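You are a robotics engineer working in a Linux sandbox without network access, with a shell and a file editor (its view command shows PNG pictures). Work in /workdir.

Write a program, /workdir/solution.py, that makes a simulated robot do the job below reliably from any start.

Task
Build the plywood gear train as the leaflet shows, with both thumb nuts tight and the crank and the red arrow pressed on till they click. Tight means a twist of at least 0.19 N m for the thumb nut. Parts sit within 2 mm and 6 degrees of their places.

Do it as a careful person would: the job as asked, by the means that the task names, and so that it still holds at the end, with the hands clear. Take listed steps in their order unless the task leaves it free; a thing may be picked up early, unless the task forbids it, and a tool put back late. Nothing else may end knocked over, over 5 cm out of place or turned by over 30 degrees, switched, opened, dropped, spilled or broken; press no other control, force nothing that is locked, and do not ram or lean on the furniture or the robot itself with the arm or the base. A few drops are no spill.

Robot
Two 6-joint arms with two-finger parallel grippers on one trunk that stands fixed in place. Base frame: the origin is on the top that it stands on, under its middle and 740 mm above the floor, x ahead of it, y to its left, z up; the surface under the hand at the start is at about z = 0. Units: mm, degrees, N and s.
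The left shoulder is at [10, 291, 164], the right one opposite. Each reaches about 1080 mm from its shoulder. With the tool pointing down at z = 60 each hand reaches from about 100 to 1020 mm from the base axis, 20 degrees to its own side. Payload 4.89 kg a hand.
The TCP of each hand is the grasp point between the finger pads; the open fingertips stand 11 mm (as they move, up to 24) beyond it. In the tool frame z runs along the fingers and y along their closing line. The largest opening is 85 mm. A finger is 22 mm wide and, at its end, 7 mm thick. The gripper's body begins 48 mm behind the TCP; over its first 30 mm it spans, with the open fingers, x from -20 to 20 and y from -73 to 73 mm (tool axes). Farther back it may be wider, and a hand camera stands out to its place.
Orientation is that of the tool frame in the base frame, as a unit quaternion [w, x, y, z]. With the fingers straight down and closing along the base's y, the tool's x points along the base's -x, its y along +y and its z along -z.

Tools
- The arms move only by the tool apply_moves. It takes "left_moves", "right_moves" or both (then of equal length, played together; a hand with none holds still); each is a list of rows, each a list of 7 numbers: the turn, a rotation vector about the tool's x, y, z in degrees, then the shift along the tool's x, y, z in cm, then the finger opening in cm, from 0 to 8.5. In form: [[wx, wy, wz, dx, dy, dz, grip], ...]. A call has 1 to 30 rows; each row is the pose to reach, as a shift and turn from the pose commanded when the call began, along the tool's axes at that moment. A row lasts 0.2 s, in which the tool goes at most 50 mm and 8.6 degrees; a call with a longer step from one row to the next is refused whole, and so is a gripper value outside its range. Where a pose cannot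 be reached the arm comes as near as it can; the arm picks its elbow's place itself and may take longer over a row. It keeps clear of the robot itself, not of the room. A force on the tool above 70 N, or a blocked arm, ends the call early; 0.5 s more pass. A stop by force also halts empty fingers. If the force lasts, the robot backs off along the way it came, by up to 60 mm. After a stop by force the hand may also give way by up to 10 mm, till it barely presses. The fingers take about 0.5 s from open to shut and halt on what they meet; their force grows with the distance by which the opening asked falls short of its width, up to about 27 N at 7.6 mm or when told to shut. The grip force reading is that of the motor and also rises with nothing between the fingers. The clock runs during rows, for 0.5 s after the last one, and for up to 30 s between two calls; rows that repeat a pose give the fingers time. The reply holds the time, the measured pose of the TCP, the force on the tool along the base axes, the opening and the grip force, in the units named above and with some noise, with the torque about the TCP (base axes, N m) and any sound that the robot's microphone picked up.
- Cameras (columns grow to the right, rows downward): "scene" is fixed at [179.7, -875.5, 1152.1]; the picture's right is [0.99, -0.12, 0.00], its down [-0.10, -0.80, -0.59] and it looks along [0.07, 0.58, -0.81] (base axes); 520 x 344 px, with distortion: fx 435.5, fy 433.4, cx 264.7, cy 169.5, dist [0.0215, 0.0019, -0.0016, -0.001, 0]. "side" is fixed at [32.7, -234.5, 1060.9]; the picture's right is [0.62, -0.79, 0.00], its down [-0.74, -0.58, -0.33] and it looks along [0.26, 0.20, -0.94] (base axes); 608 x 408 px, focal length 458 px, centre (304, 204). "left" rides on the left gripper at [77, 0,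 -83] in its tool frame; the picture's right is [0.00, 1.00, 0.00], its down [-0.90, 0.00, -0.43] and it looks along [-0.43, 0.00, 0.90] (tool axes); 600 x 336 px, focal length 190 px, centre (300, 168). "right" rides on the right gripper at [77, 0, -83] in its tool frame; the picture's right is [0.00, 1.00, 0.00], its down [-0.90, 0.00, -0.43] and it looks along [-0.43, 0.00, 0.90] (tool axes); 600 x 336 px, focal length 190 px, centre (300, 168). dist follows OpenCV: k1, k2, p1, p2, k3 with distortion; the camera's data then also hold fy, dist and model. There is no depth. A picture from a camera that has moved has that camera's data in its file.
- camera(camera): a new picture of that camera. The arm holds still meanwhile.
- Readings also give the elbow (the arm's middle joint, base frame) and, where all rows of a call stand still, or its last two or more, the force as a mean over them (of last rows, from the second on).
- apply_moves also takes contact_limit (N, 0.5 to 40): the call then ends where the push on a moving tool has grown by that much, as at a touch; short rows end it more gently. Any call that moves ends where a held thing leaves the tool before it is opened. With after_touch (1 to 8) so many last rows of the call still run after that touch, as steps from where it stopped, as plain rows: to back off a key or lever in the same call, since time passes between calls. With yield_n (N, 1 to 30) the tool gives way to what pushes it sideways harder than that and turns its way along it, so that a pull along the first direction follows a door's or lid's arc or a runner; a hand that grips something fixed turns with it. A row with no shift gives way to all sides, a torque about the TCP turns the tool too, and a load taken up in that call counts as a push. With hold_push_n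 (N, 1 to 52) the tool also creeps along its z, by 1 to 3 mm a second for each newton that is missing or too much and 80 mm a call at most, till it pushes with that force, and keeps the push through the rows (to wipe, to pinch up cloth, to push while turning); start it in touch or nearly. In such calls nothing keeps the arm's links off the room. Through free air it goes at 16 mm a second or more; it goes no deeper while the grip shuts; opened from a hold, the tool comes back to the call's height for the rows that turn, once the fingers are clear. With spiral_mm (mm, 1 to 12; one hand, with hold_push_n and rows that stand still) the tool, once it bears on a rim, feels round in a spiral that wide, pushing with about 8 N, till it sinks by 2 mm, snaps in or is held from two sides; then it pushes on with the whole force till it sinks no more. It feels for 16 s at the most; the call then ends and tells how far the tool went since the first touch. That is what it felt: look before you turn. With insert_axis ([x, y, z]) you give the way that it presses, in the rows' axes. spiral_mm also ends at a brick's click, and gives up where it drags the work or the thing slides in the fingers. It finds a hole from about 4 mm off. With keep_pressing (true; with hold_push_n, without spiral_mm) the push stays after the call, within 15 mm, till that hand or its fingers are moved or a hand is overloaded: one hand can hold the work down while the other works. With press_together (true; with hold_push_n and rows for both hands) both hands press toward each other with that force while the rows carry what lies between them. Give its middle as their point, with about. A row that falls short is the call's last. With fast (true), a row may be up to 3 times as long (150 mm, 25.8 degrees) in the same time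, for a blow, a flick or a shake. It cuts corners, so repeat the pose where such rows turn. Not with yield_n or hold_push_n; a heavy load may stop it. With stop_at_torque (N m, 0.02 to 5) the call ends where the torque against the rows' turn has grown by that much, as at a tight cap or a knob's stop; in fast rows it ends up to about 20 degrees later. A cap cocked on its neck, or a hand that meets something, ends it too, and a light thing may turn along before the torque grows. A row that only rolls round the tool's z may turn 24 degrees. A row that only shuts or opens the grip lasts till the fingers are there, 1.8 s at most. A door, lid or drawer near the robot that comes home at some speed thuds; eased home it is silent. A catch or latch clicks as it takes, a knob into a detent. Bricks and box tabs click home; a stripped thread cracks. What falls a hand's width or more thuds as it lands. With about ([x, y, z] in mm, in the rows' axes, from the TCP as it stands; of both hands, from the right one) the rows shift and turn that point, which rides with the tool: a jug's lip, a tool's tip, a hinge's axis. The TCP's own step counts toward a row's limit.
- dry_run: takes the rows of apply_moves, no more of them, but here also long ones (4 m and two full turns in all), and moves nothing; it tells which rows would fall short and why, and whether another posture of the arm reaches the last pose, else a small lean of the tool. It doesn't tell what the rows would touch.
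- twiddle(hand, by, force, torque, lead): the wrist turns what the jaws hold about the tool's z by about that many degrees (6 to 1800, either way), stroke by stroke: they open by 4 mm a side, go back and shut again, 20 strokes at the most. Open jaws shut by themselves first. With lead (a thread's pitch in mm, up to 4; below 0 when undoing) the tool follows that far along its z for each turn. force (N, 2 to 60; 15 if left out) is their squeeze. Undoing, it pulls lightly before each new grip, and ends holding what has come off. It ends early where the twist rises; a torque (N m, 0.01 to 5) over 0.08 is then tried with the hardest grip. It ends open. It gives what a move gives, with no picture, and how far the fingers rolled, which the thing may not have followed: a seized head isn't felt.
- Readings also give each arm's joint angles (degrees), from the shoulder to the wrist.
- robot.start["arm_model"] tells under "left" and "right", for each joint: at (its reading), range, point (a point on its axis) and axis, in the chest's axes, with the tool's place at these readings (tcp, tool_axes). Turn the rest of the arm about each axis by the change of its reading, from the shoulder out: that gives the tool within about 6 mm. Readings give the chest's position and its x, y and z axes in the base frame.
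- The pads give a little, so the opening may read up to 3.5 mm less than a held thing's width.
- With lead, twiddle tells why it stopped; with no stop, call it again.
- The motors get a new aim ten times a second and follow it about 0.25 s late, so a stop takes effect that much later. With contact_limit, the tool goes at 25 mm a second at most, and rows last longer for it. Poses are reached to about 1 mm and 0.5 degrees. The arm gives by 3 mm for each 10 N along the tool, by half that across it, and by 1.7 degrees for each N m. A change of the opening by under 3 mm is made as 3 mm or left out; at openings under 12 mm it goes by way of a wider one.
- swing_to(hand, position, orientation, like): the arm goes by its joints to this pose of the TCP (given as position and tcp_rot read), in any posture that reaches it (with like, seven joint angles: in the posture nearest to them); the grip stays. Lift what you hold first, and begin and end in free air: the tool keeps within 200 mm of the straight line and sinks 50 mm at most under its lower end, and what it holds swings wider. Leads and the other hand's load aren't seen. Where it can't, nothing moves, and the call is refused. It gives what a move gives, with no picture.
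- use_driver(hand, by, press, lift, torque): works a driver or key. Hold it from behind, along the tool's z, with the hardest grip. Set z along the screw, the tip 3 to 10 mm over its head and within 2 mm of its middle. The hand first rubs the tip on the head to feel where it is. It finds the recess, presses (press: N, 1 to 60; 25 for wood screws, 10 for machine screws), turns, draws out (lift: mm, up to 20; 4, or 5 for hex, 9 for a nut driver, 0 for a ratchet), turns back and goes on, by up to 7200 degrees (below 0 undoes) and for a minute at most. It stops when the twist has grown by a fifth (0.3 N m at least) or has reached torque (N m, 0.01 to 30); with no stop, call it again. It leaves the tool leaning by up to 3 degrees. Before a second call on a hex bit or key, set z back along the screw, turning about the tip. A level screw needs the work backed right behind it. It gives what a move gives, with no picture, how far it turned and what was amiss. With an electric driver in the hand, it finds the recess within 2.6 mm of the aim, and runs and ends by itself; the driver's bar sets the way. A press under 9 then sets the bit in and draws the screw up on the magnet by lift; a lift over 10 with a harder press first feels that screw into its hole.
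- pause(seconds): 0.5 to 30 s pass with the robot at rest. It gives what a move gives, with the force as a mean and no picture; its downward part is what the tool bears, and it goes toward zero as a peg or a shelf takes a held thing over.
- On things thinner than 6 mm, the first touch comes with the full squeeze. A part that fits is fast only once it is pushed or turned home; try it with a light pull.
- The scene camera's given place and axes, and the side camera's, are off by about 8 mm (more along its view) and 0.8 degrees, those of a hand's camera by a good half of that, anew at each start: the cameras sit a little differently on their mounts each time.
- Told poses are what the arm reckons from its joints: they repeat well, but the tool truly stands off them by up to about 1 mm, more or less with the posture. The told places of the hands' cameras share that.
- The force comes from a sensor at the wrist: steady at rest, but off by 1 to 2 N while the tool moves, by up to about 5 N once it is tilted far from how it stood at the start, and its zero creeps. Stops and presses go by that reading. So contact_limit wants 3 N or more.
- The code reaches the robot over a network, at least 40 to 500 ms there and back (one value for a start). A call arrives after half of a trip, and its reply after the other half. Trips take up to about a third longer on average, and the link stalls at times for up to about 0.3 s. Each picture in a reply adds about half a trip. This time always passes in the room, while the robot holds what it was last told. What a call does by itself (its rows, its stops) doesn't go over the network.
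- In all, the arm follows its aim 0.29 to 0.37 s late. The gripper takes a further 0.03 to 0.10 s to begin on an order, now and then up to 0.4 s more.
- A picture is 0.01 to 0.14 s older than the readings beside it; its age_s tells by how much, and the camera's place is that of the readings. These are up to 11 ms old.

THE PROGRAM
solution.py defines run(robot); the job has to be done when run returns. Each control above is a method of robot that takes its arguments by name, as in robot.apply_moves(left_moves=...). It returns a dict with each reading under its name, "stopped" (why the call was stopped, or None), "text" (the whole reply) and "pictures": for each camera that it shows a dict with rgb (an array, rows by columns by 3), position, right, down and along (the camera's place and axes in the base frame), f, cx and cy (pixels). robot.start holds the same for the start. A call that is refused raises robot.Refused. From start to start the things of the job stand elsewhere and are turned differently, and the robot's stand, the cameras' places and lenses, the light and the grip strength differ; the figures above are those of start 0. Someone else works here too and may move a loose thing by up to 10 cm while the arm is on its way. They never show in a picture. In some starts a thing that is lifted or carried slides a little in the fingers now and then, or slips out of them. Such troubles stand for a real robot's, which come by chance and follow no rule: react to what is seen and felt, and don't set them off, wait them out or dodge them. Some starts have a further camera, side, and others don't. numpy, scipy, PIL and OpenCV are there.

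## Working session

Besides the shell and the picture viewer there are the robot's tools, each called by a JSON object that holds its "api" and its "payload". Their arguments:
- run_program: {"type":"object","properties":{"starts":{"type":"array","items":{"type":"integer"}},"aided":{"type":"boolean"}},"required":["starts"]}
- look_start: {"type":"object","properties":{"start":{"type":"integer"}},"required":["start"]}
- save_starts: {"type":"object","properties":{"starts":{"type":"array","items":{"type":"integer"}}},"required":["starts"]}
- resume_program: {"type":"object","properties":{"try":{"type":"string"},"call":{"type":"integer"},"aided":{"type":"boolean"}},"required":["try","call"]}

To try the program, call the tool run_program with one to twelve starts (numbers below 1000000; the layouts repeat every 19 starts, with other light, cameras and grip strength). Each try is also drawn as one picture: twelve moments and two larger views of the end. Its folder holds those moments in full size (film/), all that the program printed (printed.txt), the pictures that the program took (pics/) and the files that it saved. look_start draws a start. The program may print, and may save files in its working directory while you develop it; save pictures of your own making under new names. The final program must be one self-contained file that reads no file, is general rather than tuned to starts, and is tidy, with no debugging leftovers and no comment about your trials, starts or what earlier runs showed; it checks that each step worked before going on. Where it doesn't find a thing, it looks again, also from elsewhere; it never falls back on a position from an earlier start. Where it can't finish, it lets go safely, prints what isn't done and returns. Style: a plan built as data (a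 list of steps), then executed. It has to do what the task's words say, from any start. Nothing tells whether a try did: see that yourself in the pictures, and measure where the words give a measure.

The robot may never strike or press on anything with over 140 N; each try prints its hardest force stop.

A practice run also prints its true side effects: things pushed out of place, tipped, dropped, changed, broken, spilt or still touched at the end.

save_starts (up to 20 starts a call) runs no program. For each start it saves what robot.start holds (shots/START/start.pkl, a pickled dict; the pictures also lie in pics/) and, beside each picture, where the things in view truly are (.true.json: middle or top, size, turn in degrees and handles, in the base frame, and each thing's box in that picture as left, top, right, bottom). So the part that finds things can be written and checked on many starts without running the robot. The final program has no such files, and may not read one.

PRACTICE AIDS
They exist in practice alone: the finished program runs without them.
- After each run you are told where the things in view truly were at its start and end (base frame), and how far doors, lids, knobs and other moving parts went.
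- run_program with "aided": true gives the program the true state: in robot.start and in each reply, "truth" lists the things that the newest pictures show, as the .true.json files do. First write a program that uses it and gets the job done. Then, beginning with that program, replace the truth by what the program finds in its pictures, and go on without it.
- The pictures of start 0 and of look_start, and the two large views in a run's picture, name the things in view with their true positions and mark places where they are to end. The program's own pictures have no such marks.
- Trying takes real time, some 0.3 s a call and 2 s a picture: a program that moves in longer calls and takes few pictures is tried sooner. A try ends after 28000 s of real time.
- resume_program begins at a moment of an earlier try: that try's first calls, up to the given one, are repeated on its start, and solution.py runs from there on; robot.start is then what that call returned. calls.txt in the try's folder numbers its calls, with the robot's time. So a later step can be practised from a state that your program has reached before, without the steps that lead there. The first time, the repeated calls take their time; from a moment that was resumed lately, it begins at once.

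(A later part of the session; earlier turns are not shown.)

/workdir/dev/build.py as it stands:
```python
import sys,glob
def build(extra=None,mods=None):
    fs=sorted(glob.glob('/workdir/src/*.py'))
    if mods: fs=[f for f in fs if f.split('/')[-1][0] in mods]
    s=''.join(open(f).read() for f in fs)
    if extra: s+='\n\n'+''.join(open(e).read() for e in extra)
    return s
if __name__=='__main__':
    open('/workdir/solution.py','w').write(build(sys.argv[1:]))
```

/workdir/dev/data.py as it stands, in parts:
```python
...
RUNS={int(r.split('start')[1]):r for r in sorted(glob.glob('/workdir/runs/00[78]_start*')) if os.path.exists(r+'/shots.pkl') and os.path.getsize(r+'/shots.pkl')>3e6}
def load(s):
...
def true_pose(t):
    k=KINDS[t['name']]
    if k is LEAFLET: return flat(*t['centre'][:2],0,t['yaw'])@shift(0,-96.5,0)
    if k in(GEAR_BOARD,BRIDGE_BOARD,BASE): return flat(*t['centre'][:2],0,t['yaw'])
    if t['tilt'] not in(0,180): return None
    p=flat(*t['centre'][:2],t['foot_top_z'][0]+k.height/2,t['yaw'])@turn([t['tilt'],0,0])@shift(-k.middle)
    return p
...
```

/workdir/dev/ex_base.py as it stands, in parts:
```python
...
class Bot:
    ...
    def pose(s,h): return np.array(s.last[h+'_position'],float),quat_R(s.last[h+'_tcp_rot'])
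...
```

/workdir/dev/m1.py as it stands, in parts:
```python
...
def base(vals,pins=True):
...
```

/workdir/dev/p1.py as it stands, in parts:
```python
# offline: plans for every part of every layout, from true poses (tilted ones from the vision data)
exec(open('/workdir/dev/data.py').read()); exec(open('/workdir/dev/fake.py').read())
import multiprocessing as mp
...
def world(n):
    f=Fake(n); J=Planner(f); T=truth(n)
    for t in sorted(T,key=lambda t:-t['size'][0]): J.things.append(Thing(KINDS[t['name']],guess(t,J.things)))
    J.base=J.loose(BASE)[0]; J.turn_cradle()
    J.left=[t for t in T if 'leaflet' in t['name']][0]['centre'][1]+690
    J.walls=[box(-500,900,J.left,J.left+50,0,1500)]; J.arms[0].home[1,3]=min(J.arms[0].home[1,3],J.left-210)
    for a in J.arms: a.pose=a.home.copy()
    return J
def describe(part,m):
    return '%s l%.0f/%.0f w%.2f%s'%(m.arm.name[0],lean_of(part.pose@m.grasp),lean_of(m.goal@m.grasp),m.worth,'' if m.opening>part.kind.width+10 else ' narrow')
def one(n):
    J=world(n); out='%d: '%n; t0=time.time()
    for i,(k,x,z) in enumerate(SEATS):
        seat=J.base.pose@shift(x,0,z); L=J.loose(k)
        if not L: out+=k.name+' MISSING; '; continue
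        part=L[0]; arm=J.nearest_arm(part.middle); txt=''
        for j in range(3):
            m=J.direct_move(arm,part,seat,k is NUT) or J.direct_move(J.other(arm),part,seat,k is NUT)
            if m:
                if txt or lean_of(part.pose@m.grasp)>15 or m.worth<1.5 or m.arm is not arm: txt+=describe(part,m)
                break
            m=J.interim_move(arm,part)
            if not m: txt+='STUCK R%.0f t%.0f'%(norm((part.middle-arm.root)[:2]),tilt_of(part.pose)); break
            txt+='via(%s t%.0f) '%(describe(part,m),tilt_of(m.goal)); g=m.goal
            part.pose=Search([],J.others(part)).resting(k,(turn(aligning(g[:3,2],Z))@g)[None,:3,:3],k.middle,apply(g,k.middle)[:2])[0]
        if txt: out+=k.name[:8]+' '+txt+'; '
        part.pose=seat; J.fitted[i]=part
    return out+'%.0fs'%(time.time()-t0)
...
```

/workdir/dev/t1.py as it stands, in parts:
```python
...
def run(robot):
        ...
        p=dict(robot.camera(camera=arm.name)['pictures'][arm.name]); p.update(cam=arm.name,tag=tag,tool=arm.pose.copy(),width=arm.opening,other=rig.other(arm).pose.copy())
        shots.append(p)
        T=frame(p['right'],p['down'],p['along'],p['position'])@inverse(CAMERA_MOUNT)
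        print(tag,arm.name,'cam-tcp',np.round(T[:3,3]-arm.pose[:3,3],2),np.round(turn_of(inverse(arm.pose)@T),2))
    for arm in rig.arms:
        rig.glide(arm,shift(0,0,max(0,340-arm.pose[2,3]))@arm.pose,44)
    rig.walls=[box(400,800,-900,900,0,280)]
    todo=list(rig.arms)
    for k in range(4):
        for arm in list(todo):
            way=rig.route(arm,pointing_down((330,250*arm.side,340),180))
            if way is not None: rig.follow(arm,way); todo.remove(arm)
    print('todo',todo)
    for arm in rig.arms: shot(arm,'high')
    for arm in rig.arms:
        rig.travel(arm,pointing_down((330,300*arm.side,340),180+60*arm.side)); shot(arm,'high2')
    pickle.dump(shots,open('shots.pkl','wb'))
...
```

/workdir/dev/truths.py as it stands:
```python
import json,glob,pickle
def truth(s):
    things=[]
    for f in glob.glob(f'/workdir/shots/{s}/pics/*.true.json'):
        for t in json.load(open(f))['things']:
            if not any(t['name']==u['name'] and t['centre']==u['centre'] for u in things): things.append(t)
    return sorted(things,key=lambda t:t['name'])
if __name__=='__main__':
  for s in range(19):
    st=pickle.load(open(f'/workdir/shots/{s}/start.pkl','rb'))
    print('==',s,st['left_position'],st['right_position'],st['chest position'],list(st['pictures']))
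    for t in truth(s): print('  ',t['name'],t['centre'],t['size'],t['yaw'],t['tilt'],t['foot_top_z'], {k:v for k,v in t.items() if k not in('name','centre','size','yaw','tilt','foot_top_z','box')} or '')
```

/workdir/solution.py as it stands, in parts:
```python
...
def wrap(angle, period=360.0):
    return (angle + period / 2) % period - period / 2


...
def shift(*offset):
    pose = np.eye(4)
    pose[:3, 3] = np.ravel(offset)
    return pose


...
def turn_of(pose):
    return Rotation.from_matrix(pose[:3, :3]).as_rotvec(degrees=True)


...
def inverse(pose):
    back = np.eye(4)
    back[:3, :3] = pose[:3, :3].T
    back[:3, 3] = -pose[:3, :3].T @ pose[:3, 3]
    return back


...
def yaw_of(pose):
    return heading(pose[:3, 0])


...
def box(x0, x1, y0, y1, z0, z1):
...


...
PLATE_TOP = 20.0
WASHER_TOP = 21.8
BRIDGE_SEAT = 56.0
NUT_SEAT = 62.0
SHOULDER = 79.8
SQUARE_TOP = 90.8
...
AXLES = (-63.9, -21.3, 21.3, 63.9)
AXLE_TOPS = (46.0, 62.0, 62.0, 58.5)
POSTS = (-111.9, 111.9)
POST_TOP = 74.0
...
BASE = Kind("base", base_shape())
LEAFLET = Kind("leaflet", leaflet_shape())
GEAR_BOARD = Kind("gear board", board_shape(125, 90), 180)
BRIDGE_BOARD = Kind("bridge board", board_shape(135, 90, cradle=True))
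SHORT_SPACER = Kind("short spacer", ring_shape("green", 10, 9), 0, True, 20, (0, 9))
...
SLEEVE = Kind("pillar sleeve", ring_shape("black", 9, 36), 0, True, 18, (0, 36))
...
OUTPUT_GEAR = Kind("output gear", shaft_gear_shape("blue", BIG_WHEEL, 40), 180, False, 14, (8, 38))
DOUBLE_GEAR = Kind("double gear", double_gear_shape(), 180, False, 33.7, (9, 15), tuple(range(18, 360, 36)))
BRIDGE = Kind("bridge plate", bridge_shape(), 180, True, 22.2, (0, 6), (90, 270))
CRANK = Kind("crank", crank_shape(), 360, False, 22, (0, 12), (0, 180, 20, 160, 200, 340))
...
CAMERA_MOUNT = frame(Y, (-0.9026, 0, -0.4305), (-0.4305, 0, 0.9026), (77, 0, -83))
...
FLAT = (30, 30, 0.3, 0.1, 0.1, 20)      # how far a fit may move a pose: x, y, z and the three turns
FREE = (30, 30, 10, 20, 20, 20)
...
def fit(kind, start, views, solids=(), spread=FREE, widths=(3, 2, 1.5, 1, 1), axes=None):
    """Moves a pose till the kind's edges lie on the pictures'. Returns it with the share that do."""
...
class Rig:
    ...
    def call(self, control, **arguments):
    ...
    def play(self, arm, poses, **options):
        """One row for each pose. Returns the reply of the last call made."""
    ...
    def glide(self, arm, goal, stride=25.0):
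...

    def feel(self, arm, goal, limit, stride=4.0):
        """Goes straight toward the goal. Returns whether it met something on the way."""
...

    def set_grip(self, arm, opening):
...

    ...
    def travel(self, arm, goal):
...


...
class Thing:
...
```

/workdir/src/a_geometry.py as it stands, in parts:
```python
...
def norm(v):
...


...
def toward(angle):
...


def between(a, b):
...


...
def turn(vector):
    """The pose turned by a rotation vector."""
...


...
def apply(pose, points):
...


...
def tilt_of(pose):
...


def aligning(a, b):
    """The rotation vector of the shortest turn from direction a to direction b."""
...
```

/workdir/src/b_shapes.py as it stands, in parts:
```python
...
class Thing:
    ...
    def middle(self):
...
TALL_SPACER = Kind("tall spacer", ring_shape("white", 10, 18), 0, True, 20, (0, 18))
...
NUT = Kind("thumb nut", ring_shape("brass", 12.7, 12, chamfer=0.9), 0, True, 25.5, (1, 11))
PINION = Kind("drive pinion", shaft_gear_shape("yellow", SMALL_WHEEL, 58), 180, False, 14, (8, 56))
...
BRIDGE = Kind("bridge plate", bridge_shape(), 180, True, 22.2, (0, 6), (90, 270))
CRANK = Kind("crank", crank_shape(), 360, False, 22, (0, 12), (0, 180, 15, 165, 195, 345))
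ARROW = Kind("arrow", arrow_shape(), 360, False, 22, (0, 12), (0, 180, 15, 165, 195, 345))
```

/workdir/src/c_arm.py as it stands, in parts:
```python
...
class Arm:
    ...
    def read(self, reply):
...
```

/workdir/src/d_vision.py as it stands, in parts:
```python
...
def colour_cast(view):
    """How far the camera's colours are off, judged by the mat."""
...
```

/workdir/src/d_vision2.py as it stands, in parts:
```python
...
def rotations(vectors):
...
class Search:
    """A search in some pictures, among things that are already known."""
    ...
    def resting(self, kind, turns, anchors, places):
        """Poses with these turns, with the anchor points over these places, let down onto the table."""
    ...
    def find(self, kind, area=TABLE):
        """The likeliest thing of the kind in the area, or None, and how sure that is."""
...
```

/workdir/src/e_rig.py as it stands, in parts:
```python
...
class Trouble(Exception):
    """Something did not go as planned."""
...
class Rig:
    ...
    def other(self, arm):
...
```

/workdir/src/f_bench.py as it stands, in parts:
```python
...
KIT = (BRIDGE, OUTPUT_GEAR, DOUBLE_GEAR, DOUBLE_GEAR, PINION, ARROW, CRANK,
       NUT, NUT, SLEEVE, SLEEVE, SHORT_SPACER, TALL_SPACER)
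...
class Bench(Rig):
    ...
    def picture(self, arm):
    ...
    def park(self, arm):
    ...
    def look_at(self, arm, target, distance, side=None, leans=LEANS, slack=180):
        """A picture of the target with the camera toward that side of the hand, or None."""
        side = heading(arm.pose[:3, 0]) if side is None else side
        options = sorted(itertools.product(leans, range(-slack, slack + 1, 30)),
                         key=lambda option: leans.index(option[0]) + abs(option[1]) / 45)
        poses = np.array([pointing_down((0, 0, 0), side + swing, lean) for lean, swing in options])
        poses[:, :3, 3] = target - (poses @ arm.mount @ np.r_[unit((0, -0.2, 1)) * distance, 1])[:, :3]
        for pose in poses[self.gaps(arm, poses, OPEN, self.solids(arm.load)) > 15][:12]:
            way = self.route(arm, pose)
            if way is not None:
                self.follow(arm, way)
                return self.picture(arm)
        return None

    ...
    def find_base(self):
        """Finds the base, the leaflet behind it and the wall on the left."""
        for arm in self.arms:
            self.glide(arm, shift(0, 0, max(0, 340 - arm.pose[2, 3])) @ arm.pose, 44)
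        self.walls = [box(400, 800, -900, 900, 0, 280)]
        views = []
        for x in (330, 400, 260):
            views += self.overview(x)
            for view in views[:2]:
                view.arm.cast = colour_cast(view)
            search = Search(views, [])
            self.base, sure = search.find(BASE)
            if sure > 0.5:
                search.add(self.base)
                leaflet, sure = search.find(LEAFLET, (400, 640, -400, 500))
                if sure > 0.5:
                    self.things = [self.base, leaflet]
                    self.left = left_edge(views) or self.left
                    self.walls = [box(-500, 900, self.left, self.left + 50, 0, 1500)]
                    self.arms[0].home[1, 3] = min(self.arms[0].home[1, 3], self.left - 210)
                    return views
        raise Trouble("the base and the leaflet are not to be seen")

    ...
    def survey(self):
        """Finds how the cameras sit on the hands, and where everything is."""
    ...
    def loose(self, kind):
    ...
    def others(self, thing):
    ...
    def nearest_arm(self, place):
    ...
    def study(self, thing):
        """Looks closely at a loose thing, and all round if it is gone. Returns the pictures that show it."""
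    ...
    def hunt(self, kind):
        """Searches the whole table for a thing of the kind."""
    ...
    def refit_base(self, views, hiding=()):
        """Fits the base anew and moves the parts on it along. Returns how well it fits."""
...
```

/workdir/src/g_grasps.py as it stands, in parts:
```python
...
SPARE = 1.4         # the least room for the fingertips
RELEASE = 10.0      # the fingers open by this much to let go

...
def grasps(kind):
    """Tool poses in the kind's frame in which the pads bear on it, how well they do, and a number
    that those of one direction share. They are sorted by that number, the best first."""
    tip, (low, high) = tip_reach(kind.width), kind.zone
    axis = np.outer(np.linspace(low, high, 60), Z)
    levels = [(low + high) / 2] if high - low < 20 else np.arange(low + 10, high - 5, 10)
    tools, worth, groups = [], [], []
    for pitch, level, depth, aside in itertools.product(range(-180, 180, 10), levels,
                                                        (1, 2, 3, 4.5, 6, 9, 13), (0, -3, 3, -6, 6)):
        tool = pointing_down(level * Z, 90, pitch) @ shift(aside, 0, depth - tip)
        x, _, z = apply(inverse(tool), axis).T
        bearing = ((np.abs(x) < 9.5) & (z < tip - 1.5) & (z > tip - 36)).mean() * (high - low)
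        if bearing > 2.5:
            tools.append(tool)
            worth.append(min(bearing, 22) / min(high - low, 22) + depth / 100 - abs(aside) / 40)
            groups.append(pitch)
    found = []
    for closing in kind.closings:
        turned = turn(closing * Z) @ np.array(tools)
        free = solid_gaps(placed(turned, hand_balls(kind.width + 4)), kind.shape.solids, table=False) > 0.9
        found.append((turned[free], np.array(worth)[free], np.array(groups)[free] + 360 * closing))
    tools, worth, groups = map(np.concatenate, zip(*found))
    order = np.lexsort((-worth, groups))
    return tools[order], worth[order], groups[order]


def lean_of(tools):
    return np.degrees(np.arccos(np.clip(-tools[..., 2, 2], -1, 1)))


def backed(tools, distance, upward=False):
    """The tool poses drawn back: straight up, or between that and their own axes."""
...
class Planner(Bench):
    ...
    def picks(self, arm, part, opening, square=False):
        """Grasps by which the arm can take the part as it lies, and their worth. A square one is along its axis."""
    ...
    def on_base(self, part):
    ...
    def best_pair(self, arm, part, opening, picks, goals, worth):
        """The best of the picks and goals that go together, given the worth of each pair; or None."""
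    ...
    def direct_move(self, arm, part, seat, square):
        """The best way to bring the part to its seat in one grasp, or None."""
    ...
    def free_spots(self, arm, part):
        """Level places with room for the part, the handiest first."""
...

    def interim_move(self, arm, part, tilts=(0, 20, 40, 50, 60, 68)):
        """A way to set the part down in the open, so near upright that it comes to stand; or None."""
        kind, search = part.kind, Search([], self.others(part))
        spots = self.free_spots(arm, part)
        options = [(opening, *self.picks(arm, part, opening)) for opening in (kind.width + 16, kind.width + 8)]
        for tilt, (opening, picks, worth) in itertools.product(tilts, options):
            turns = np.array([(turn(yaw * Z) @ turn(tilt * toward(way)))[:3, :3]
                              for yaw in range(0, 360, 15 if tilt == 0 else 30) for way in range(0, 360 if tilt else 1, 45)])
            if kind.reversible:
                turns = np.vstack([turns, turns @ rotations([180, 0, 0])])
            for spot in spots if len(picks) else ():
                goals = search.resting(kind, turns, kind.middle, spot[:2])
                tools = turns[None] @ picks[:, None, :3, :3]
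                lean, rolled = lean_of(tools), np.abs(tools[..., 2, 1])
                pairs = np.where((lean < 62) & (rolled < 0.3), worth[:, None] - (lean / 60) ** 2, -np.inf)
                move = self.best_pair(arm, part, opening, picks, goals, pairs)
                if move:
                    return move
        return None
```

```bash
cd /workdir && export OMP_NUM_THREADS=1 OPENBLAS_NUM_THREADS=1; cat > /tmp/d.py <<'E'
import sys; sys.argv=['x']; __name__='m'
exec(open('/workdir/dev/p1.py').read())
for n,k in((3,TALL_SPACER),(5,PINION),(6,PINION),(15,ARROW)):
    J=world(n); part=J.loose(k)[0]; arm=J.nearest_arm(part.middle)
    print(n,np.round(part.pose,2)[:3],[t for t in truth(n) if t['name']==k.name], J.free_spots(arm,part))
    g,w=J.picks(arm,part,k.width+16); print(len(g))
    if len(g): print(sorted(set(np.round(lean_of(g)).astype(int))), np.round(g[np.argsort(-w)[:3]][:,:3,3],1))
E
python /tmp/d.py
```

```text
3 [[ 2.00e-02  1.00e+00  0.00e+00  2.75e+02]
 [-1.00e+00  2.00e-02  0.00e+00  3.69e+02]
 [ 0.00e+00  0.00e+00  1.00e+00  1.60e+01]] [{'name': 'tall spacer', 'centre': [275.0, 369.0, 25.0], 'size': [20.0, 20.0, 18.0], 'yaw': -89.0, 'tilt': 0, 'foot_top_z': [16.0, 34.0], 'box': [206, 198, 214, 207]}] [array([365., 255.,   0.]), array([305., 255.,   0.]), array([425., 270.,   0.]), array([425., 210.,   0.]), array([470., 315.,   0.])]
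197
[np.int64(10), np.int64(20), np.int64(30), np.int64(40), np.int64(50), np.int64(60)] [[-1.3  1.3 19.8]
 [ 1.7  1.  19.8]
 [ 1.3  1.3 19.8]]
5 [[-6.4000e-01  1.5000e-01  7.5000e-01  3.8625e+02]
 [ 7.7000e-01  1.2000e-01  6.3000e-01  6.2339e+02]
 [ 0.0000e+00  9.8000e-01 -1.9000e-01  1.8320e+01]] [{'name': 'drive pinion', 'centre': [412.0, 645.0, 11.0], 'size': [35.0, 34.0, 69.0], 'yaw': 2.0, 'tilt': 101, 'foot_top_z': [-12.0, 34.0], 'box': [139, 133, 164, 146]}] [array([320., 510.,  16.]), array([365., 270.,   0.]), array([425., 270.,   0.]), array([305., 270.,   0.]), array([470., 390.,   0.])]
62
[np.int64(80), np.int64(90), np.int64(100), np.int64(110), np.int64(120), np.int64(130)] [[ 0.  14.9 25.4]
 [ 0.  14.9 25.4]
 [ 0.  17.  21.8]]
6 [[-6.4000e-01  1.5000e-01  7.5000e-01  3.3525e+02]
 [ 7.7000e-01  1.2000e-01  6.3000e-01  4.0039e+02]
 [ 0.0000e+00  9.8000e-01 -1.9000e-01  1.8320e+01]] [{'name': 'drive pinion', 'centre': [361.0, 422.0, 11.0], 'size': [35.0, 34.0, 69.0], 'yaw': 1.0, 'tilt': 101, 'foot_top_z': [-12.0, 34.0], 'box': [85, 201, 118, 216]}] [array([425., 405.,   0.]), array([365., 420.,   0.]), array([320., 450.,   0.]), array([470., 435.,   0.]), array([395., 465.,   0.])]
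25
[np.int64(90), np.int64(100), np.int64(110)] [[ 0.  14.9 25.4]
 [ 0.  14.9 25.4]
 [ 0.  17.  21.8]]
15 [[  0.69  -0.72   0.   424.09]
 [  0.72   0.69   0.   -92.36]
 [  0.     0.     1.     0.  ]] [{'name': 'arrow', 'centre': [432.0, -100.0, 6.0], 'size': [22.0, 44.0, 12.0], 'yaw': 46.0, 'tilt': 0, 'foot_top_z': [0.0, 12.0], 'box': [371, 249, 383, 254]}] [array([ 290., -330.,    0.]), array([ 455., -330.,    0.]), array([ 365., -375.,    0.]), array([ 425., -375.,    0.]), array([ 305., -390.,    0.])]
0
```

```bash
cd /workdir && python - <<'E'
p='/workdir/src/g_grasps.py'
s=open(p).read()
s=s.replace("(1, 2, 3, 4.5, 6, 9, 13), (0, -3, 3, -6, 6)):","(1, 2, 3, 4.5, 6, 9, 13), range(-9, 10, 3)):")
s=s.replace("(np.abs(x) < 9.5) & (z < tip - 1.5)","(np.abs(x) < 10.2) & (z < tip - 1.2)")
a=s.index('    def interim_move(')
s=s[:a]+'''    def setting_down(self, arm, part, turn_sets):
        """For each set of turns in order: the best way to set the part down in the open in one of them."""
        kind, search, spots = part.kind, Search([], self.others(part)), self.free_spots(arm, part)
        options = [(opening, *self.picks(arm, part, opening)) for opening in (kind.width + 16, kind.width + 8)]
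        for turns in turn_sets:
            for (opening, picks, worth), spot in itertools.product(options, spots if len(turns) else ()):
                tools = turns[None] @ picks[:, None, :3, :3]
                lean, rolled = lean_of(tools), np.abs(tools[..., 2, 1])
                pairs = np.where((lean < 66) & (rolled < 0.4), worth[:, None] - (lean / 60) ** 2, -np.inf)
                move = self.best_pair(arm, part, opening, picks, search.resting(kind, turns, kind.middle, spot[:2]), pairs)
                if move:
                    yield move
                    break

    def righting_move(self, arm, part):
        """A way to set the part down upright, or so nearly that it settles upright; or None."""
        return next(self.setting_down(arm, part, (settling_turns(part.kind, tilt) for tilt in (0, 15, 30, 45, 60, 68))), None)

    def clearing_move(self, arm, part):
        """A way to set the part down in the open as it lies, but turned so that it can be righted; or None."""
        turns = (rotations([[0, 0, yaw]]) @ part.pose[:3, :3] for yaw in range(0, 360, 30))
        lying = part.pose
        for move in list(self.setting_down(arm, part, turns)):
            part.pose = move.goal
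            helps = self.righting_move(arm, part)
            part.pose = lying
            if helps:
                return move
        return None

    def choose_move(self, part, seat, square):
        """The best way to bring the part to its seat, or else to a place from where it can be."""
        arm = self.nearest_arm(part.middle)
        direct = self.direct_move(arm, part, seat, square) or self.direct_move(self.other(arm), part, seat, square)
        if direct and direct.worth > GOOD_GRASP:
            return direct, True
        interim = self.righting_move(arm, part) or self.righting_move(self.other(arm), part)
        if direct and not (interim and interim.worth > direct.worth):
            return direct, True
        interim = interim or self.clearing_move(arm, part)
        if not interim:
            raise Trouble(f"neither hand can take the {part.kind.name} where it lies")
        return interim, False
'''
s=s.replace('''def lean_of(''','''def settling_turns(kind, tilt):
    """Turns with that tilt from which the kind falls upright when it is let go."""
    volumes = [solid.half.prod() for solid in kind.shape.solids]
    hull = kind.hull - np.average([solid.pose[:3, 3] for solid in kind.shape.solids], 0, volumes)
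    turns = []
    for way in range(0, 360 if tilt else 1, 45):
        heights = [-apply(turn(angle * toward(way)), hull)[:, 2].min() for angle in (tilt + 5, tilt + 6)]
        if not tilt or heights[1] > heights[0]:
            turns += [turn(yaw * Z) @ turn(tilt * toward(way)) for yaw in range(0, 360, 30 if tilt else 15)]
    turns += [pose @ turn(180 * X) for pose in turns if kind.reversible]
    return np.reshape(turns, (-1, 4, 4))[:, :3, :3]


def lean_of(''')
s=s.replace('''RELEASE = 10.0 ''','''GOOD_GRASP = 1.1    # a part with no grasp of this worth is first set down elsewhere
RELEASE = 10.0 ''')
open(p,'w').write(s)
p='/workdir/src/b_shapes.py'
s=open(p).read()
s=s.replace(", 22, (0, 12), (0, 180, 15, 165, 195, 345))",", 22, (0, 12))")
open(p,'w').write(s)
p='/workdir/dev/p1.py'
s=open(p).read()
a=s.index("            m=J.direct_move(arm"); b=s.index("            txt+='via")
s=s[:a]+'''            try: m,d=J.choose_move(part,seat,k is NUT)
            except Trouble: txt+='STUCK R%.0f t%.0f'%(norm((part.middle-arm.root)[:2]),tilt_of(part.pose)); break
            if d:
                if txt or lean_of(part.pose@m.grasp)>15 or m.worth<1.3 or m.arm is not arm: txt+=describe(part,m)
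                break
'''+s[b:]
s=s.replace("            part.pose=Search(","            up=Z*np.sign(g[2,2]) if k.reversible else Z\n            part.pose=g if between(g[:3,2],up)>70 else Search(").replace("aligning(g[:3,2],Z)","aligning(g[:3,2],up)")
s=s.replace("    for t in sorted(T,","    if n in{s%19 for s in RUNS}: T=load([s for s in RUNS if s%19==n][0])[2]\n    for t in sorted(T,").replace("range(3):","range(4):")
open(p,'w').write(s)
E
export OMP_NUM_THREADS=1 OPENBLAS_NUM_THREADS=1; timeout 560 python dev/p1.py
```

```text
bridge plate 1916; double gear 2230; crank 13924; short spacer 41424; thumb nut 41424; tall spacer 41424; output gear 37200; drive pinion 100992; arrow 17288; pillar sleeve 123384; 
0: output g l l30/30 w1.37; thumb nu via(r l20/20 w1.27 t0) r l0/0 w1.81; thumb nu via(r l20/20 w1.27 t180) r l0/0 w1.81; arrow via(r l60/60 w-0.65 t60) r l0/0 w1.47; 3s
1: short sp l l20/20 w1.17; double g l l36/30 w1.16; output g l l22/0 w2.10; arrow via(r l20/20 w1.33 t0) r l0/0 w1.47; 3s
2: short spacer MISSING; drive pi l l20/20 w2.06; arrow r l30/30 w0.31 narrow; 2s
3: output g l l21/10 w1.82; thumb nu via(r l20/20 w1.27 t0) r l0/0 w1.81; 2s
4: arrow r l10/10 w1.26; 2s
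5: drive pi via(l l21/65 w0.90 t15) l l0/0 w2.33; pillar s l l0/0 w2.29; 3s
6: drive pi via(l l26/66 w0.42 narrow t15) l l0/0 w2.33; output g l l21/0 w2.14; thumb nu via(r l10/10 w1.47 t0) r l0/0 w1.81; thumb nu via(r l20/20 w1.27 t0) r l0/0 w1.81; 3s
7: short sp l l30/30 w0.81; drive pi l l30/30 w1.37; output g via(l l46/30 w1.37 t0) l l0/0 w2.31; pillar s r l20/20 w2.00; thumb nu via(r l20/20 w1.27 t0) r l0/0 w1.81; crank via(r l20/20 w1.33 t0) r l0/0 w1.44; arrow via(r l40/40 w0.25 t0) r l0/0 w1.47; 3s
8: short sp l l30/30 w0.81; double g l l20/20 w1.48; arrow r l10/10 w1.26; 2s
9: output g l l29/20 w1.72; thumb nu via(r l10/10 w1.47 t0) r l0/0 w1.81; thumb nu via(r l10/10 w1.47 t180) r l0/0 w1.81; 3s
10: short sp l l30/30 w0.81; double g l l20/20 w1.71; 2s
11: tall spa l l20/20 w1.48; double g l l19/0 w2.14; output g l l19/10 w2.07; arrow via(r l20/20 w1.33 t0) r l0/0 w1.47; 2s
12: double g l l27/20 w1.62; thumb nu via(r l41/57 w0.19 t45) r l0/0 w1.81; crank r l10/10 w1.24; 3s
13: thumb nu via(r l10/10 w1.47 t0) r l0/0 w1.81; 2s
14: output g l l30/30 w1.62; thumb nu via(r l10/10 w1.47 t180) r l0/0 w1.81; arrow r l20/20 w1.67; 3s
15: drive pi via(l l51/50 w0.51 t0) l l0/0 w2.33; double g l l20/20 w1.48; thumb nu via(r l23/36 w0.99 t15) r l0/0 w1.81; arrow r l10/10 w1.15; 2s
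16: tall spa via(l l20/10 w1.95 t30) l l0/0 w1.98; double g via(l l30/30 w1.37 t0) l l0/0 w2.24; 5s
17: short spacer MISSING; double g l l23/10 w1.58; thumb nu via(r l20/20 w1.27 t180) r l0/0 w1.81; arrow via(r l40/40 w0.63 t0) r l0/0 w1.47; 3s
18: thumb nu via(r l20/20 w1.27 t0) r l0/0 w1.81; thumb nu via(r l30/30 w0.99 t0) r l0/0 w1.81; 4s
```

```bash
cd /workdir && sed -i 's/self.gaps(arm, poses, OPEN, self.solids(arm.load)) > 15/self.gaps(arm, poses, arm.opening, self.solids(arm.load)) > 15/' src/f_bench.py && cat > src/h_skills.py <<'E'


# ----------------------------------------------------------------------------
# Taking parts and fitting them.
# ----------------------------------------------------------------------------

HOVER = 108.0       # a load stays above this until the base has been seen again
TOUCH = 4.0         # N
TIGHT = 0.25        # N m
THREAD = 1.0        # mm a turn


@dataclass(eq=False)
class Step:
    """A part and its seat: along the base, how high, and at what height it meets its pin."""
    kind: Kind
    where: str
    x: float
    z: float
    entry: float
    fasten: object

    def __str__(self):
        return f"the {self.kind.name} {self.where}"


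class Builder(Planner):

    def take(self, part, move, views):
        arm, kind, upward = move.arm, part.kind, self.on_base(part)
        self.park(self.other(arm))
        self.set_grip(arm, move.opening)
        self.travel(arm, backed(part.pose @ move.grasp, APPROACH, upward))
        view, solids = self.picture(arm), self.solids(part)
        spread = FLAT if wrap(tilt_of(part.pose), 180) ** 2 < 1 else FREE
        pose, support = fit(kind, part.pose, [view], solids, spread)
        if support < 0.2 or norm(apply(pose, kind.middle) - part.middle) > 3:
            raise Trouble(f"the {kind.name} has moved")
        part.pose, _ = fit(kind, pose, [view, view, *views], solids, spread, (1.5, 1, 1))
        tool = part.pose @ move.grasp
        self.glide(arm, backed(tool, 55, upward))
        self.feel(arm, tool, 6)
        if norm(arm.pose[:3, 3] - tool[:3, 3]) > 2.5:
            raise Trouble(f"the {arm.name} hand did not get round the {kind.name}")
        self.set_grip(arm, 0)
        if not -4.5 < arm.opening - kind.width < 2.5:
            raise Trouble(f"the fingers did not close on the {kind.name} as they should")
        arm.load, arm.hold = part, inverse(move.grasp) @ inverse(tool) @ part.pose @ move.grasp @ inverse(arm.pose) @ part.pose
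        arm.hold = inverse(arm.pose) @ part.pose
        arm.hold[1, 3] = inverse(move.grasp)[1, 3]
        self.glide(arm, backed(arm.pose, APPROACH, upward))
        self.check_grip(arm)

    def check_grip(self, arm):
        if arm.opening < arm.load.kind.width / 2:
            part, arm.load = arm.load, None
            raise Trouble(f"the {part.kind.name} slipped out of the fingers")

    def see_load(self, arm, view):
        """Finds how the load lies in the hand."""
        self.check_grip(arm)
        kind, pose = arm.load.kind, view.tool @ arm.hold
        axes = view.tool @ shift(apply(arm.hold, kind.middle))
        pose, support = fit(kind, pose, [view], (), (3, 1, 0.3, 0.3, 1, 3), (3, 2, 1.5, 1, 1), axes)
        arm.load.pose, arm.hold = pose, inverse(view.tool) @ pose
        return support

    def let_go(self, arm):
        part = arm.load
        part.pose = arm.pose @ arm.hold
        self.set_grip(arm, part.kind.width + RELEASE)
        arm.load = None
        self.glide(arm, backed(arm.pose, APPROACH, True))

    def set_down(self, arm, goal):
        self.travel(arm, backed(goal @ inverse(arm.hold), APPROACH, True))
        self.see_load(arm, self.picture(arm))
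        tool = goal @ inverse(arm.hold)
        self.glide(arm, backed(tool, 25, True))
        self.feel(arm, backed(tool, -3, True), TOUCH)
        self.let_go(arm)

    def fetch(self, step):
        """Takes a part for the step so that it can be put on its seat. Returns the move."""
        for _ in range(4):
            seat = self.base.pose @ shift(step.x, 0, step.z)
            loose = self.loose(step.kind) or [self.hunt(step.kind)]
            part = min(loose, key=lambda thing: norm(thing.middle - seat[:3, 3]))
            views = self.study(part)
            move, direct = self.choose_move(part, seat, step.kind is NUT)
            self.take(part, move, views)
            if direct:
                return move
            self.set_down(move.arm, move.goal)
        raise Trouble(f"the {step.kind.name} can't be taken the right way")

    def height(self, arm):
        """How high the load's underside is."""
        return apply(arm.pose @ arm.hold, arm.load.kind.middle)[2] - arm.load.kind.middle[2]

    def over(self, arm, step, seat, z):
        """The tool's pose with the load over its seat at that height."""
        return shift(0, 0, z - step.z) @ self.base.pose @ seat @ inverse(arm.hold)

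    def line_up(self, arm):
        view = self.picture(arm)
        self.see_load(arm, view)
        if self.refit_base([view], [arm.load]) < 0.25:
            raise Trouble("the base is not where it was")
        return view

    def slide_on(self, arm, step, seat):
        for spin in (0, 1.5, -1.5, 3, -3, 4.5, -4.5):
            seat_now = seat @ turn(spin * Z)
            self.feel(arm, self.over(arm, step, seat_now, step.z - 2), TOUCH)
            above = self.height(arm) - step.z
            if above < 1.5:
                return self.let_go(arm)
            self.glide(arm, backed(arm.pose, 3, True))
            self.line_up(arm)
        raise Trouble(f"the {step.kind.name} does not go down")

    def screw_on(self, arm, step, seat):
        self.feel(arm, self.over(arm, step, seat, step.z), TOUCH)
        for _ in range(8):
            reply = self.call("twiddle", hand=arm.name, by=720, torque=TIGHT, lead=THREAD)
            arm.grip = arm.opening
            self.picture(arm)
            if reply["stopped"] or self.height(arm) < step.z - 0.5:
                break
        self.let_go(arm)

    def press_on(self, arm, step, seat):
        self.feel(arm, self.over(arm, step, seat, step.z - 1), TOUCH)
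        for push in (10, 20, 30, 40, 50):
            reply = self.play(arm, [arm.pose] * 6, hold_push_n=push)
            if "click" in reply["text"]:
                break
        self.let_go(arm)

    def carry_out(self, step):
        move = self.fetch(step)
        arm, part = move.arm, move.arm.load
        seat = inverse(self.base.pose) @ move.goal
        self.travel(arm, self.over(arm, step, seat, HOVER))
        self.line_up(arm)
        self.feel(arm, self.over(arm, step, seat, step.entry + 4), TOUCH)
        self.line_up(arm)
        step.fasten(self, arm, step, seat)
        self.fitted[step] = part
        part.pose = self.base.pose @ seat
        view = self.picture(arm)
        self.refit_base([view])
        part.pose, support = fit(part.kind, part.pose, [view], self.solids(part), (0.1, 0.1, 10, 0.1, 0.1, 10))
        return support
E
cat > src/i_plan.py <<'E'


# ----------------------------------------------------------------------------
# The plan, in the leaflet's order.
# ----------------------------------------------------------------------------

PLAN = [
    Step(SHORT_SPACER, "on the third axle", AXLES[2], WASHER_TOP, AXLE_TOPS[2], Builder.slide_on),
    Step(TALL_SPACER, "on the fourth axle", AXLES[3], WASHER_TOP, AXLE_TOPS[3], Builder.slide_on),
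    Step(PINION, "on the first axle", AXLES[0], WASHER_TOP, AXLE_TOPS[0], Builder.slide_on),
    Step(DOUBLE_GEAR, "on the second axle", AXLES[1], WASHER_TOP, AXLE_TOPS[1], Builder.slide_on),
    Step(DOUBLE_GEAR, "on the third axle", AXLES[2], WASHER_TOP + 9, AXLE_TOPS[2], Builder.slide_on),
    Step(OUTPUT_GEAR, "on the fourth axle", AXLES[3], WASHER_TOP + 18, AXLE_TOPS[3], Builder.slide_on),
    Step(SLEEVE, "on the first post", POSTS[0], PLATE_TOP, POST_TOP, Builder.slide_on),
    Step(SLEEVE, "on the second post", POSTS[1], PLATE_TOP, POST_TOP, Builder.slide_on),
    Step(BRIDGE, "on the sleeves", 0, BRIDGE_SEAT, SQUARE_TOP, Builder.slide_on),
    Step(NUT, "tight on the first post", POSTS[0], NUT_SEAT, POST_TOP, Builder.screw_on),
    Step(NUT, "tight on the second post", POSTS[1], NUT_SEAT, POST_TOP, Builder.screw_on),
    Step(CRANK, "on the drive pinion", AXLES[0], SHOULDER, SQUARE_TOP, Builder.press_on),
    Step(ARROW, "on the output gear", AXLES[3], SHOULDER, SQUARE_TOP, Builder.press_on),
]


def run(robot):
    builder = Builder(robot)
    builder.survey()
    for step in PLAN:
        builder.carry_out(step)
    for arm in builder.arms:
        builder.park(arm)
E
cat > dev/spy.py <<'E'
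# ---- development harness: logs calls, views and beliefs; can resume at a step
import sys,pickle,time,traceback,base64,zlib
np.set_printoptions(precision=2,suppress=True,linewidth=200)
RESUME=None
#RESUME#
class Spy:
    def __init__(s,robot):
        s.robot=robot; s.start=robot.start; s.Refused=robot.Refused; s.n=0; s.truth=[]; s.views=[]; s.states={}; s.clock=0; s.last=robot.start
    def __getattr__(s,name):
        def f(**k):
            s.n+=1
            try: r=getattr(s.robot,name)(**k)
            except s.Refused as e: print('  #%d %s REFUSED %s'%(s.n,name,e)); raise
            if r.get('truth') is not None and name=='camera': s.truth=r['truth']
            if 'clock' in r and name!='camera': s.clock=r['clock']
            h='left' if 'left_moves' in k or k.get('hand')=='left' else 'right'
            o={a:b for a,b in k.items() if not a.endswith('_moves')}
            extra=' | '.join(l for l in r.get('text','').split('\n') if l and not l.split(':')[0].replace('left_','').replace('right_','') in('clock','position','tcp_rot','force','wrist_torque','width','finger_force','joint angles','elbow','chest position','chest axes','truth'))
            if name not in('camera','pause'):
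                if h+'_position' in r: print('  #%d %.0fs %s %s%s %s p%s F%s T%s w%.1f %s'%(s.n,s.clock,name.replace('apply_moves',''),h[0],len(k.get(h+'_moves',[])),o or '',np.array(r[h+'_position']),np.array(r[h+'_force']),np.array(r[h+'_wrist_torque']),r[h+'_width'],extra[:420]))
                else: print('  #%d %s %s'%(s.n,name,extra[:200]))
            elif 'sound' in extra: print('  #%d %s'%(s.n,extra[:200]))
            return r
        return f
ALLKINDS={k.name:k for k in(BASE,LEAFLET,GEAR_BOARD,BRIDGE_BOARD,*KIT)}
NAMES={'base':'gear train base','gear board':'gear parts board','bridge board':'bridge parts board','leaflet':'gear train leaflet'}
def vs_truth(spy,kind,pose):
    T=[t for t in spy.truth if t['name']==NAMES.get(kind.name,kind.name)]
    c=apply(pose,kind.middle); txt='%s c%s yaw %.1f tilt %.1f'%(kind.name,c,yaw_of(pose),tilt_of(pose))
    if T:
        t=min(T,key=lambda t:norm(c-t['centre'])); txt+=' ~err%s yaw %.0f tilt %.0f'%(np.round(c-t['centre'],1),t['yaw'],t['tilt'])
    return txt
def state_of(b):
    return dict(things=[(t.kind.name,t.pose.copy()) for t in b.things],fitted={PLAN.index(s):b.things.index(t) for s,t in b.fitted.items() if t in b.things},left=b.left,
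        arms=[dict(mount=a.mount.copy(),cast=a.cast,home=a.home.copy(),pose=a.pose.copy(),opening=a.opening,grip=a.grip,hold=a.hold.copy(),load=b.things.index(a.load) if a.load in b.things else None) for a in b.arms])
def restore(b,st):
    b.things=[Thing(ALLKINDS[n],np.array(p)) for n,p in st['things']]; b.base=b.things[0] if b.things else None; b.left=st['left']; b.walls=[box(-500,900,b.left,b.left+50,0,1500)]
    b.fitted={PLAN[i]:b.things[j] for i,j in st['fitted'].items()}
    for a,d in zip(b.arms,st['arms']):
        a.mount,a.cast,a.home,a.grip,a.hold=d['mount'],d['cast'],d['home'],d['grip'],d['hold']; a.load=None if d['load'] is None else b.things[d['load']]
def wrap_method(cls,name,before=None,after=None):
    old=getattr(cls,name)
    def new(self,*a,**k):
        ctx=before(self,*a,**k) if before else None
        if ctx=='skip': return
        try: r=old(self,*a,**k)
        except Trouble as e:
            if name in('carry_out','attempt','survey'): print('TROUBLE in',name,':',e)
            raise
        if after: after(self,r,ctx,*a,**k)
        return r
    setattr(cls,name,new)
def hook():
    def pic(b,v,_,arm):
        v.n=b.robot.n; b.robot.views.append(dict(n=v.n,cam=arm.name,tool=v.tool,state=state_of(b),truth=b.robot.truth,tag=[f.name for f in traceback.extract_stack() if f.name not in('new','pic','picture','<module>','run')][-4:],f=v.f,centre=v.centre))
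    wrap_method(Bench,'picture',after=pic)
    def pre_survey(b):
        if RESUME: restore(b,RESUME['state']); return 'skip'
    def surveyed(b,r,_):
        print('wall',b.left,[(a.name,(inverse(CAMERA_MOUNT)@a.mount)[:3,3],turn_of(inverse(CAMERA_MOUNT)@a.mount)) for a in b.arms])
        b.robot.truth=[t for v in b.robot.views for t in v['truth']]
        for t in b.things: print(' found',vs_truth(b.robot,t.kind,t.pose))
    wrap_method(Bench,'survey',pre_survey,surveyed)
    def pre_step(b,step):
        i=PLAN.index(step)
        if RESUME and i<RESUME['step']: return 'skip'
        if STOP is not None and i>=STOP: return 'skip'
        print('=== step',i,step,'call',b.robot.n,'clock',b.robot.clock); b.robot.states.setdefault(i,dict(step=i,call=b.robot.n,state=state_of(b))); sys.stdout.flush()
    def post_step(b,r,_,step):
        t=b.fitted[step]; l=inverse(b.base.pose)@t.pose
        print(' done',r,'local',apply(l,t.kind.middle)-t.kind.middle-(step.x,0,step.z),'spin %.1f'%wrap(yaw_of(l),t.kind.period or 1),vs_truth(b.robot,t.kind,t.pose))
    wrap_method(Builder,'carry_out',pre_step,post_step)
    wrap_method(Bench,'spot',after=lambda b,r,_,t,*a:print(' spot',b.robot.n,r,vs_truth(b.robot,t.kind,t.pose)))
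    wrap_method(Planner,'choose_move',after=lambda b,r,_,t,*a:print(' move',r[0].arm.name,'direct' if r[1] else 'interim','lean %.0f/%.0f worth %.2f open %.0f'%(lean_of(t.pose@r[0].grasp),lean_of(r[0].goal@r[0].grasp),r[0].worth,r[0].opening),'goal',r[0].goal[:3,3],'tilt %.0f'%tilt_of(r[0].goal)))
    def seen(b,r,old,arm,view,*a,**k):
        c=arm.load.kind.middle; print(' load',b.robot.n,'sup',np.round(r,2),'d',apply(arm.hold,c)-apply(old,c),turn_of(arm.hold@inverse(old)),vs_truth(b.robot,arm.load.kind,arm.load.pose))
    wrap_method(Builder,'see_load',lambda b,arm,*a,**k:[arm.hold.copy()],lambda b,r,o,*a,**k:seen(b,r,o[0],*a,**k))
    wrap_method(Bench,'refit_base',lambda b,*a:[b.base.pose.copy()],lambda b,r,o,*a:print(' base sup %.2f'%r,'d',(b.base.pose-o[0])[:2,3],'%.2f'%wrap(yaw_of(b.base.pose)-yaw_of(o[0])),vs_truth(b.robot,BASE,b.base.pose)[-40:]))
    wrap_method(Rig,'feel',after=lambda b,r,_,arm,goal,*a,**k:print('   felt',r,'miss',(arm.pose-goal)[:3,3],turn_of(inverse(goal)@arm.pose),'h %.2f'%b.height(arm) if arm.load else ''))
STOP=None
#STOP#
_run=run
def run(robot):
    out=sys.stdout; sys.stdout=open('log.txt','w'); spy=Spy(robot); hook(); t0=time.process_time()
    if RESUME: spy.n=RESUME['call']
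    try: _run(spy)
    except Exception as e: traceback.print_exc(file=sys.stdout); print('EXC',repr(e),file=out)
    finally:
        print('END clock',spy.clock,'cpu %.0f'%(time.process_time()-t0)); sys.stdout.flush()
        pickle.dump(dict(views=spy.views,states=spy.states),open('spy.pkl','wb'))
        lines=[l.strip() for l in open('log.txt')]
        print([l for l in lines if l.startswith('=== step')][-1:],[l for l in lines if l.startswith(('TROUBLE','END','Not done'))],file=out)
E
cat > dev/mk.py <<'E'
# mk.py [run_dir step] [stop=N] [extra.py]: builds a dev solution with the spy
import sys,pickle,base64,zlib
sys.path.insert(0,'/workdir/dev')
from build import build
a=sys.argv[1:]; spy=open('/workdir/dev/spy.py').read(); extra=''
for x in list(a):
    if x.startswith('stop='): spy=spy.replace('#STOP#','STOP='+x[5:]); a.remove(x)
    if x.endswith('.py'): extra+=open(x).read(); a.remove(x)
if a:
    st=pickle.load(open('/workdir/runs/%s/spy.pkl'%a[0],'rb'))['states'][int(a[1])]
    spy=spy.replace('#RESUME#','RESUME=pickle.loads(zlib.decompress(base64.b64decode(%r)))'%base64.b64encode(zlib.compress(pickle.dumps(st))))
    print('resume',a[0],'call',st['call'])
open('/workdir/solution.py','w').write(build()+'\n'+extra+'\n'+spy)
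E
python dev/mk.py && export OMP_NUM_THREADS=1 OPENBLAS_NUM_THREADS=1 && cat > dev/c8.py <<'E'
exec(open('/workdir/dev/data.py').read())
for s in sorted(RUNS):
    A,V,T=load(s); V=[v for v in V if v.tag=='high']
    for v in V: v.arm.cast=colour_cast(v)
    t0=time.time(); S=Search(V,[]); b,sure=S.find(BASE); S.add(b); l,s2=S.find(LEAFLET,(400,640,-400,500))
    tb=true_pose([t for t in T if 'base' in t['name']][0]); tl=true_pose([t for t in T if 'leaflet' in t['name']][0])
    print(s,'%.2f'%sure,np.round((b.pose-tb)[:2,3],1),round(wrap(yaw_of(b.pose)-yaw_of(tb)),1),'%.2f'%s2,np.round((l.pose-tl)[:2,3],1),round(wrap(yaw_of(l.pose)-yaw_of(tl)),1),round(time.time()-t0))
E
python dev/c8.py
```

```text
19 0.82 [-6.4 -2.7] -0.0 0.74 [ 4.4 -5. ] -0.8 3
20 0.63 [-2.4 -4.5] -0.0 1.01 [0.7 1.8] -0.0 3
22 0.73 [-3.2  3.1] -0.6 1.16 [2.2 2.1] -0.1 2
23 0.61 [-2.5  2.2] -0.5 1.14 [-0.8  0.2] -0.4 1
24 0.55 [2.5 2.9] 0.0 0.69 [-4.2 -0.5] 0.1 2
25 0.62 [ 3.5 -1.6] -0.5 0.82 [ 0.3 -2.4] -0.8 2
26 0.73 [3.7 5. ] -0.5 1.01 [1.6 7.1] 0.4 2
28 0.86 [-3.5 -2.2] 0.4 1.13 [-3.7 -3.1] 0.7 2
30 0.95 [-1.9 -0.7] -0.2 0.87 [-1.4 -2.8] 1.0 2
31 1.00 [ 0.8 -9.8] 0.2 0.91 [ 1.1 -5.4] -1.0 2
34 0.92 [ 4.  -0.4] 0.1 0.83 [2.8 1.9] -0.6 2
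```

```bash
cd /workdir && sed -i 's/if sure > 0.5:/if sure > 0.4:/' src/f_bench.py && sed -i '/arm.load, arm.hold = part, inverse(move.grasp) @ inverse(tool)/d; s/        arm.hold = inverse(arm.pose) @ part.pose$/        arm.load, arm.hold = part, inverse(arm.pose) @ part.pose/' src/h_skills.py && python dev/mk.py
```

```text
(no output)
```

{"api": "run_program", "payload": {"starts": [23], "aided": true}}

```text
start 23: the program ran to its end; ended at 264 s after 159 calls; force stops 0; side effects: none; picture: runs/009_start23/film.png
truly, at the start (base frame, mm): gear train base middle [327.0, 146.0, 37.0], turned -92.0 degrees; drive pinion middle [445.0, 550.0, 34.0], turned -106.0 degrees; double gear middle [355.0, 445.0, 24.0], turned -74.0 degrees; double gear middle [221.0, 175.0, 8.0], turned -43.0 degrees; output gear middle [224.0, 547.0, 41.0], turned 128.0 degrees; short spacer middle [311.0, 519.0, 21.0], turned 174.0 degrees; tall spacer middle [290.0, 469.0, 25.0], turned -49.0 degrees; pillar sleeve middle [426.0, -81.0, 18.0], turned -149.0 degrees; pillar sleeve middle [290.0, -97.0, 34.0], turned 27.0 degrees; bridge plate middle [368.0, -152.0, 28.0], turned -91.0 degrees; thumb nut middle [322.0, -327.0, 6.0], turned -65.0 degrees; thumb nut middle [200.0, -172.0, 6.0], turned 50.0 degrees; crank middle [291.0, -163.0, 27.0], turned -103.0 degrees; arrow middle [206.0, -59.0, 6.0], turned 163.0 degrees; gear train leaflet middle [589.0, 197.0, 133.0], turned -94.0 degrees; bridge parts board middle [306.0, -151.0, 13.0], turned -91.0 degrees
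truly, at the end (base frame, mm): gear train base middle [327.0, 146.0, 37.0], turned -92.0 degrees; drive pinion middle [329.0, 210.0, 56.0], turned 87.0 degrees; double gear middle [355.0, 445.0, 24.0], turned -74.0 degrees; double gear middle [216.0, 252.0, 8.0], turned -42.0 degrees; output gear middle [224.0, 547.0, 41.0], turned 128.0 degrees; short spacer middle [326.0, 125.0, 27.0], turned 112.0 degrees; tall spacer middle [324.0, 82.0, 31.0], turned 66.0 degrees; pillar sleeve middle [426.0, -81.0, 18.0], turned -149.0 degrees; pillar sleeve middle [290.0, -97.0, 34.0], turned 27.0 degrees; bridge plate middle [368.0, -152.0, 28.0], turned -91.0 degrees; thumb nut middle [322.0, -327.0, 6.0], turned -65.0 degrees; thumb nut middle [200.0, -172.0, 6.0], turned 50.0 degrees; crank middle [291.0, -163.0, 27.0], turned -103.0 degrees; arrow middle [206.0, -59.0, 6.0], turned 163.0 degrees; gear parts board middle [312.0, 433.0, 8.0], turned -87.0 degrees; bridge parts board middle [306.0, -151.0, 13.0], turned -91.0 degrees
EXC Trouble('the fingers did not close on the double gear as they should')
['=== step 3 the double gear on the second axle call 149 clock 249.6'] ['TROUBLE in carry_out : the fingers did not close on the double gear as they should', 'END clock 263.5 cpu 35']
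```

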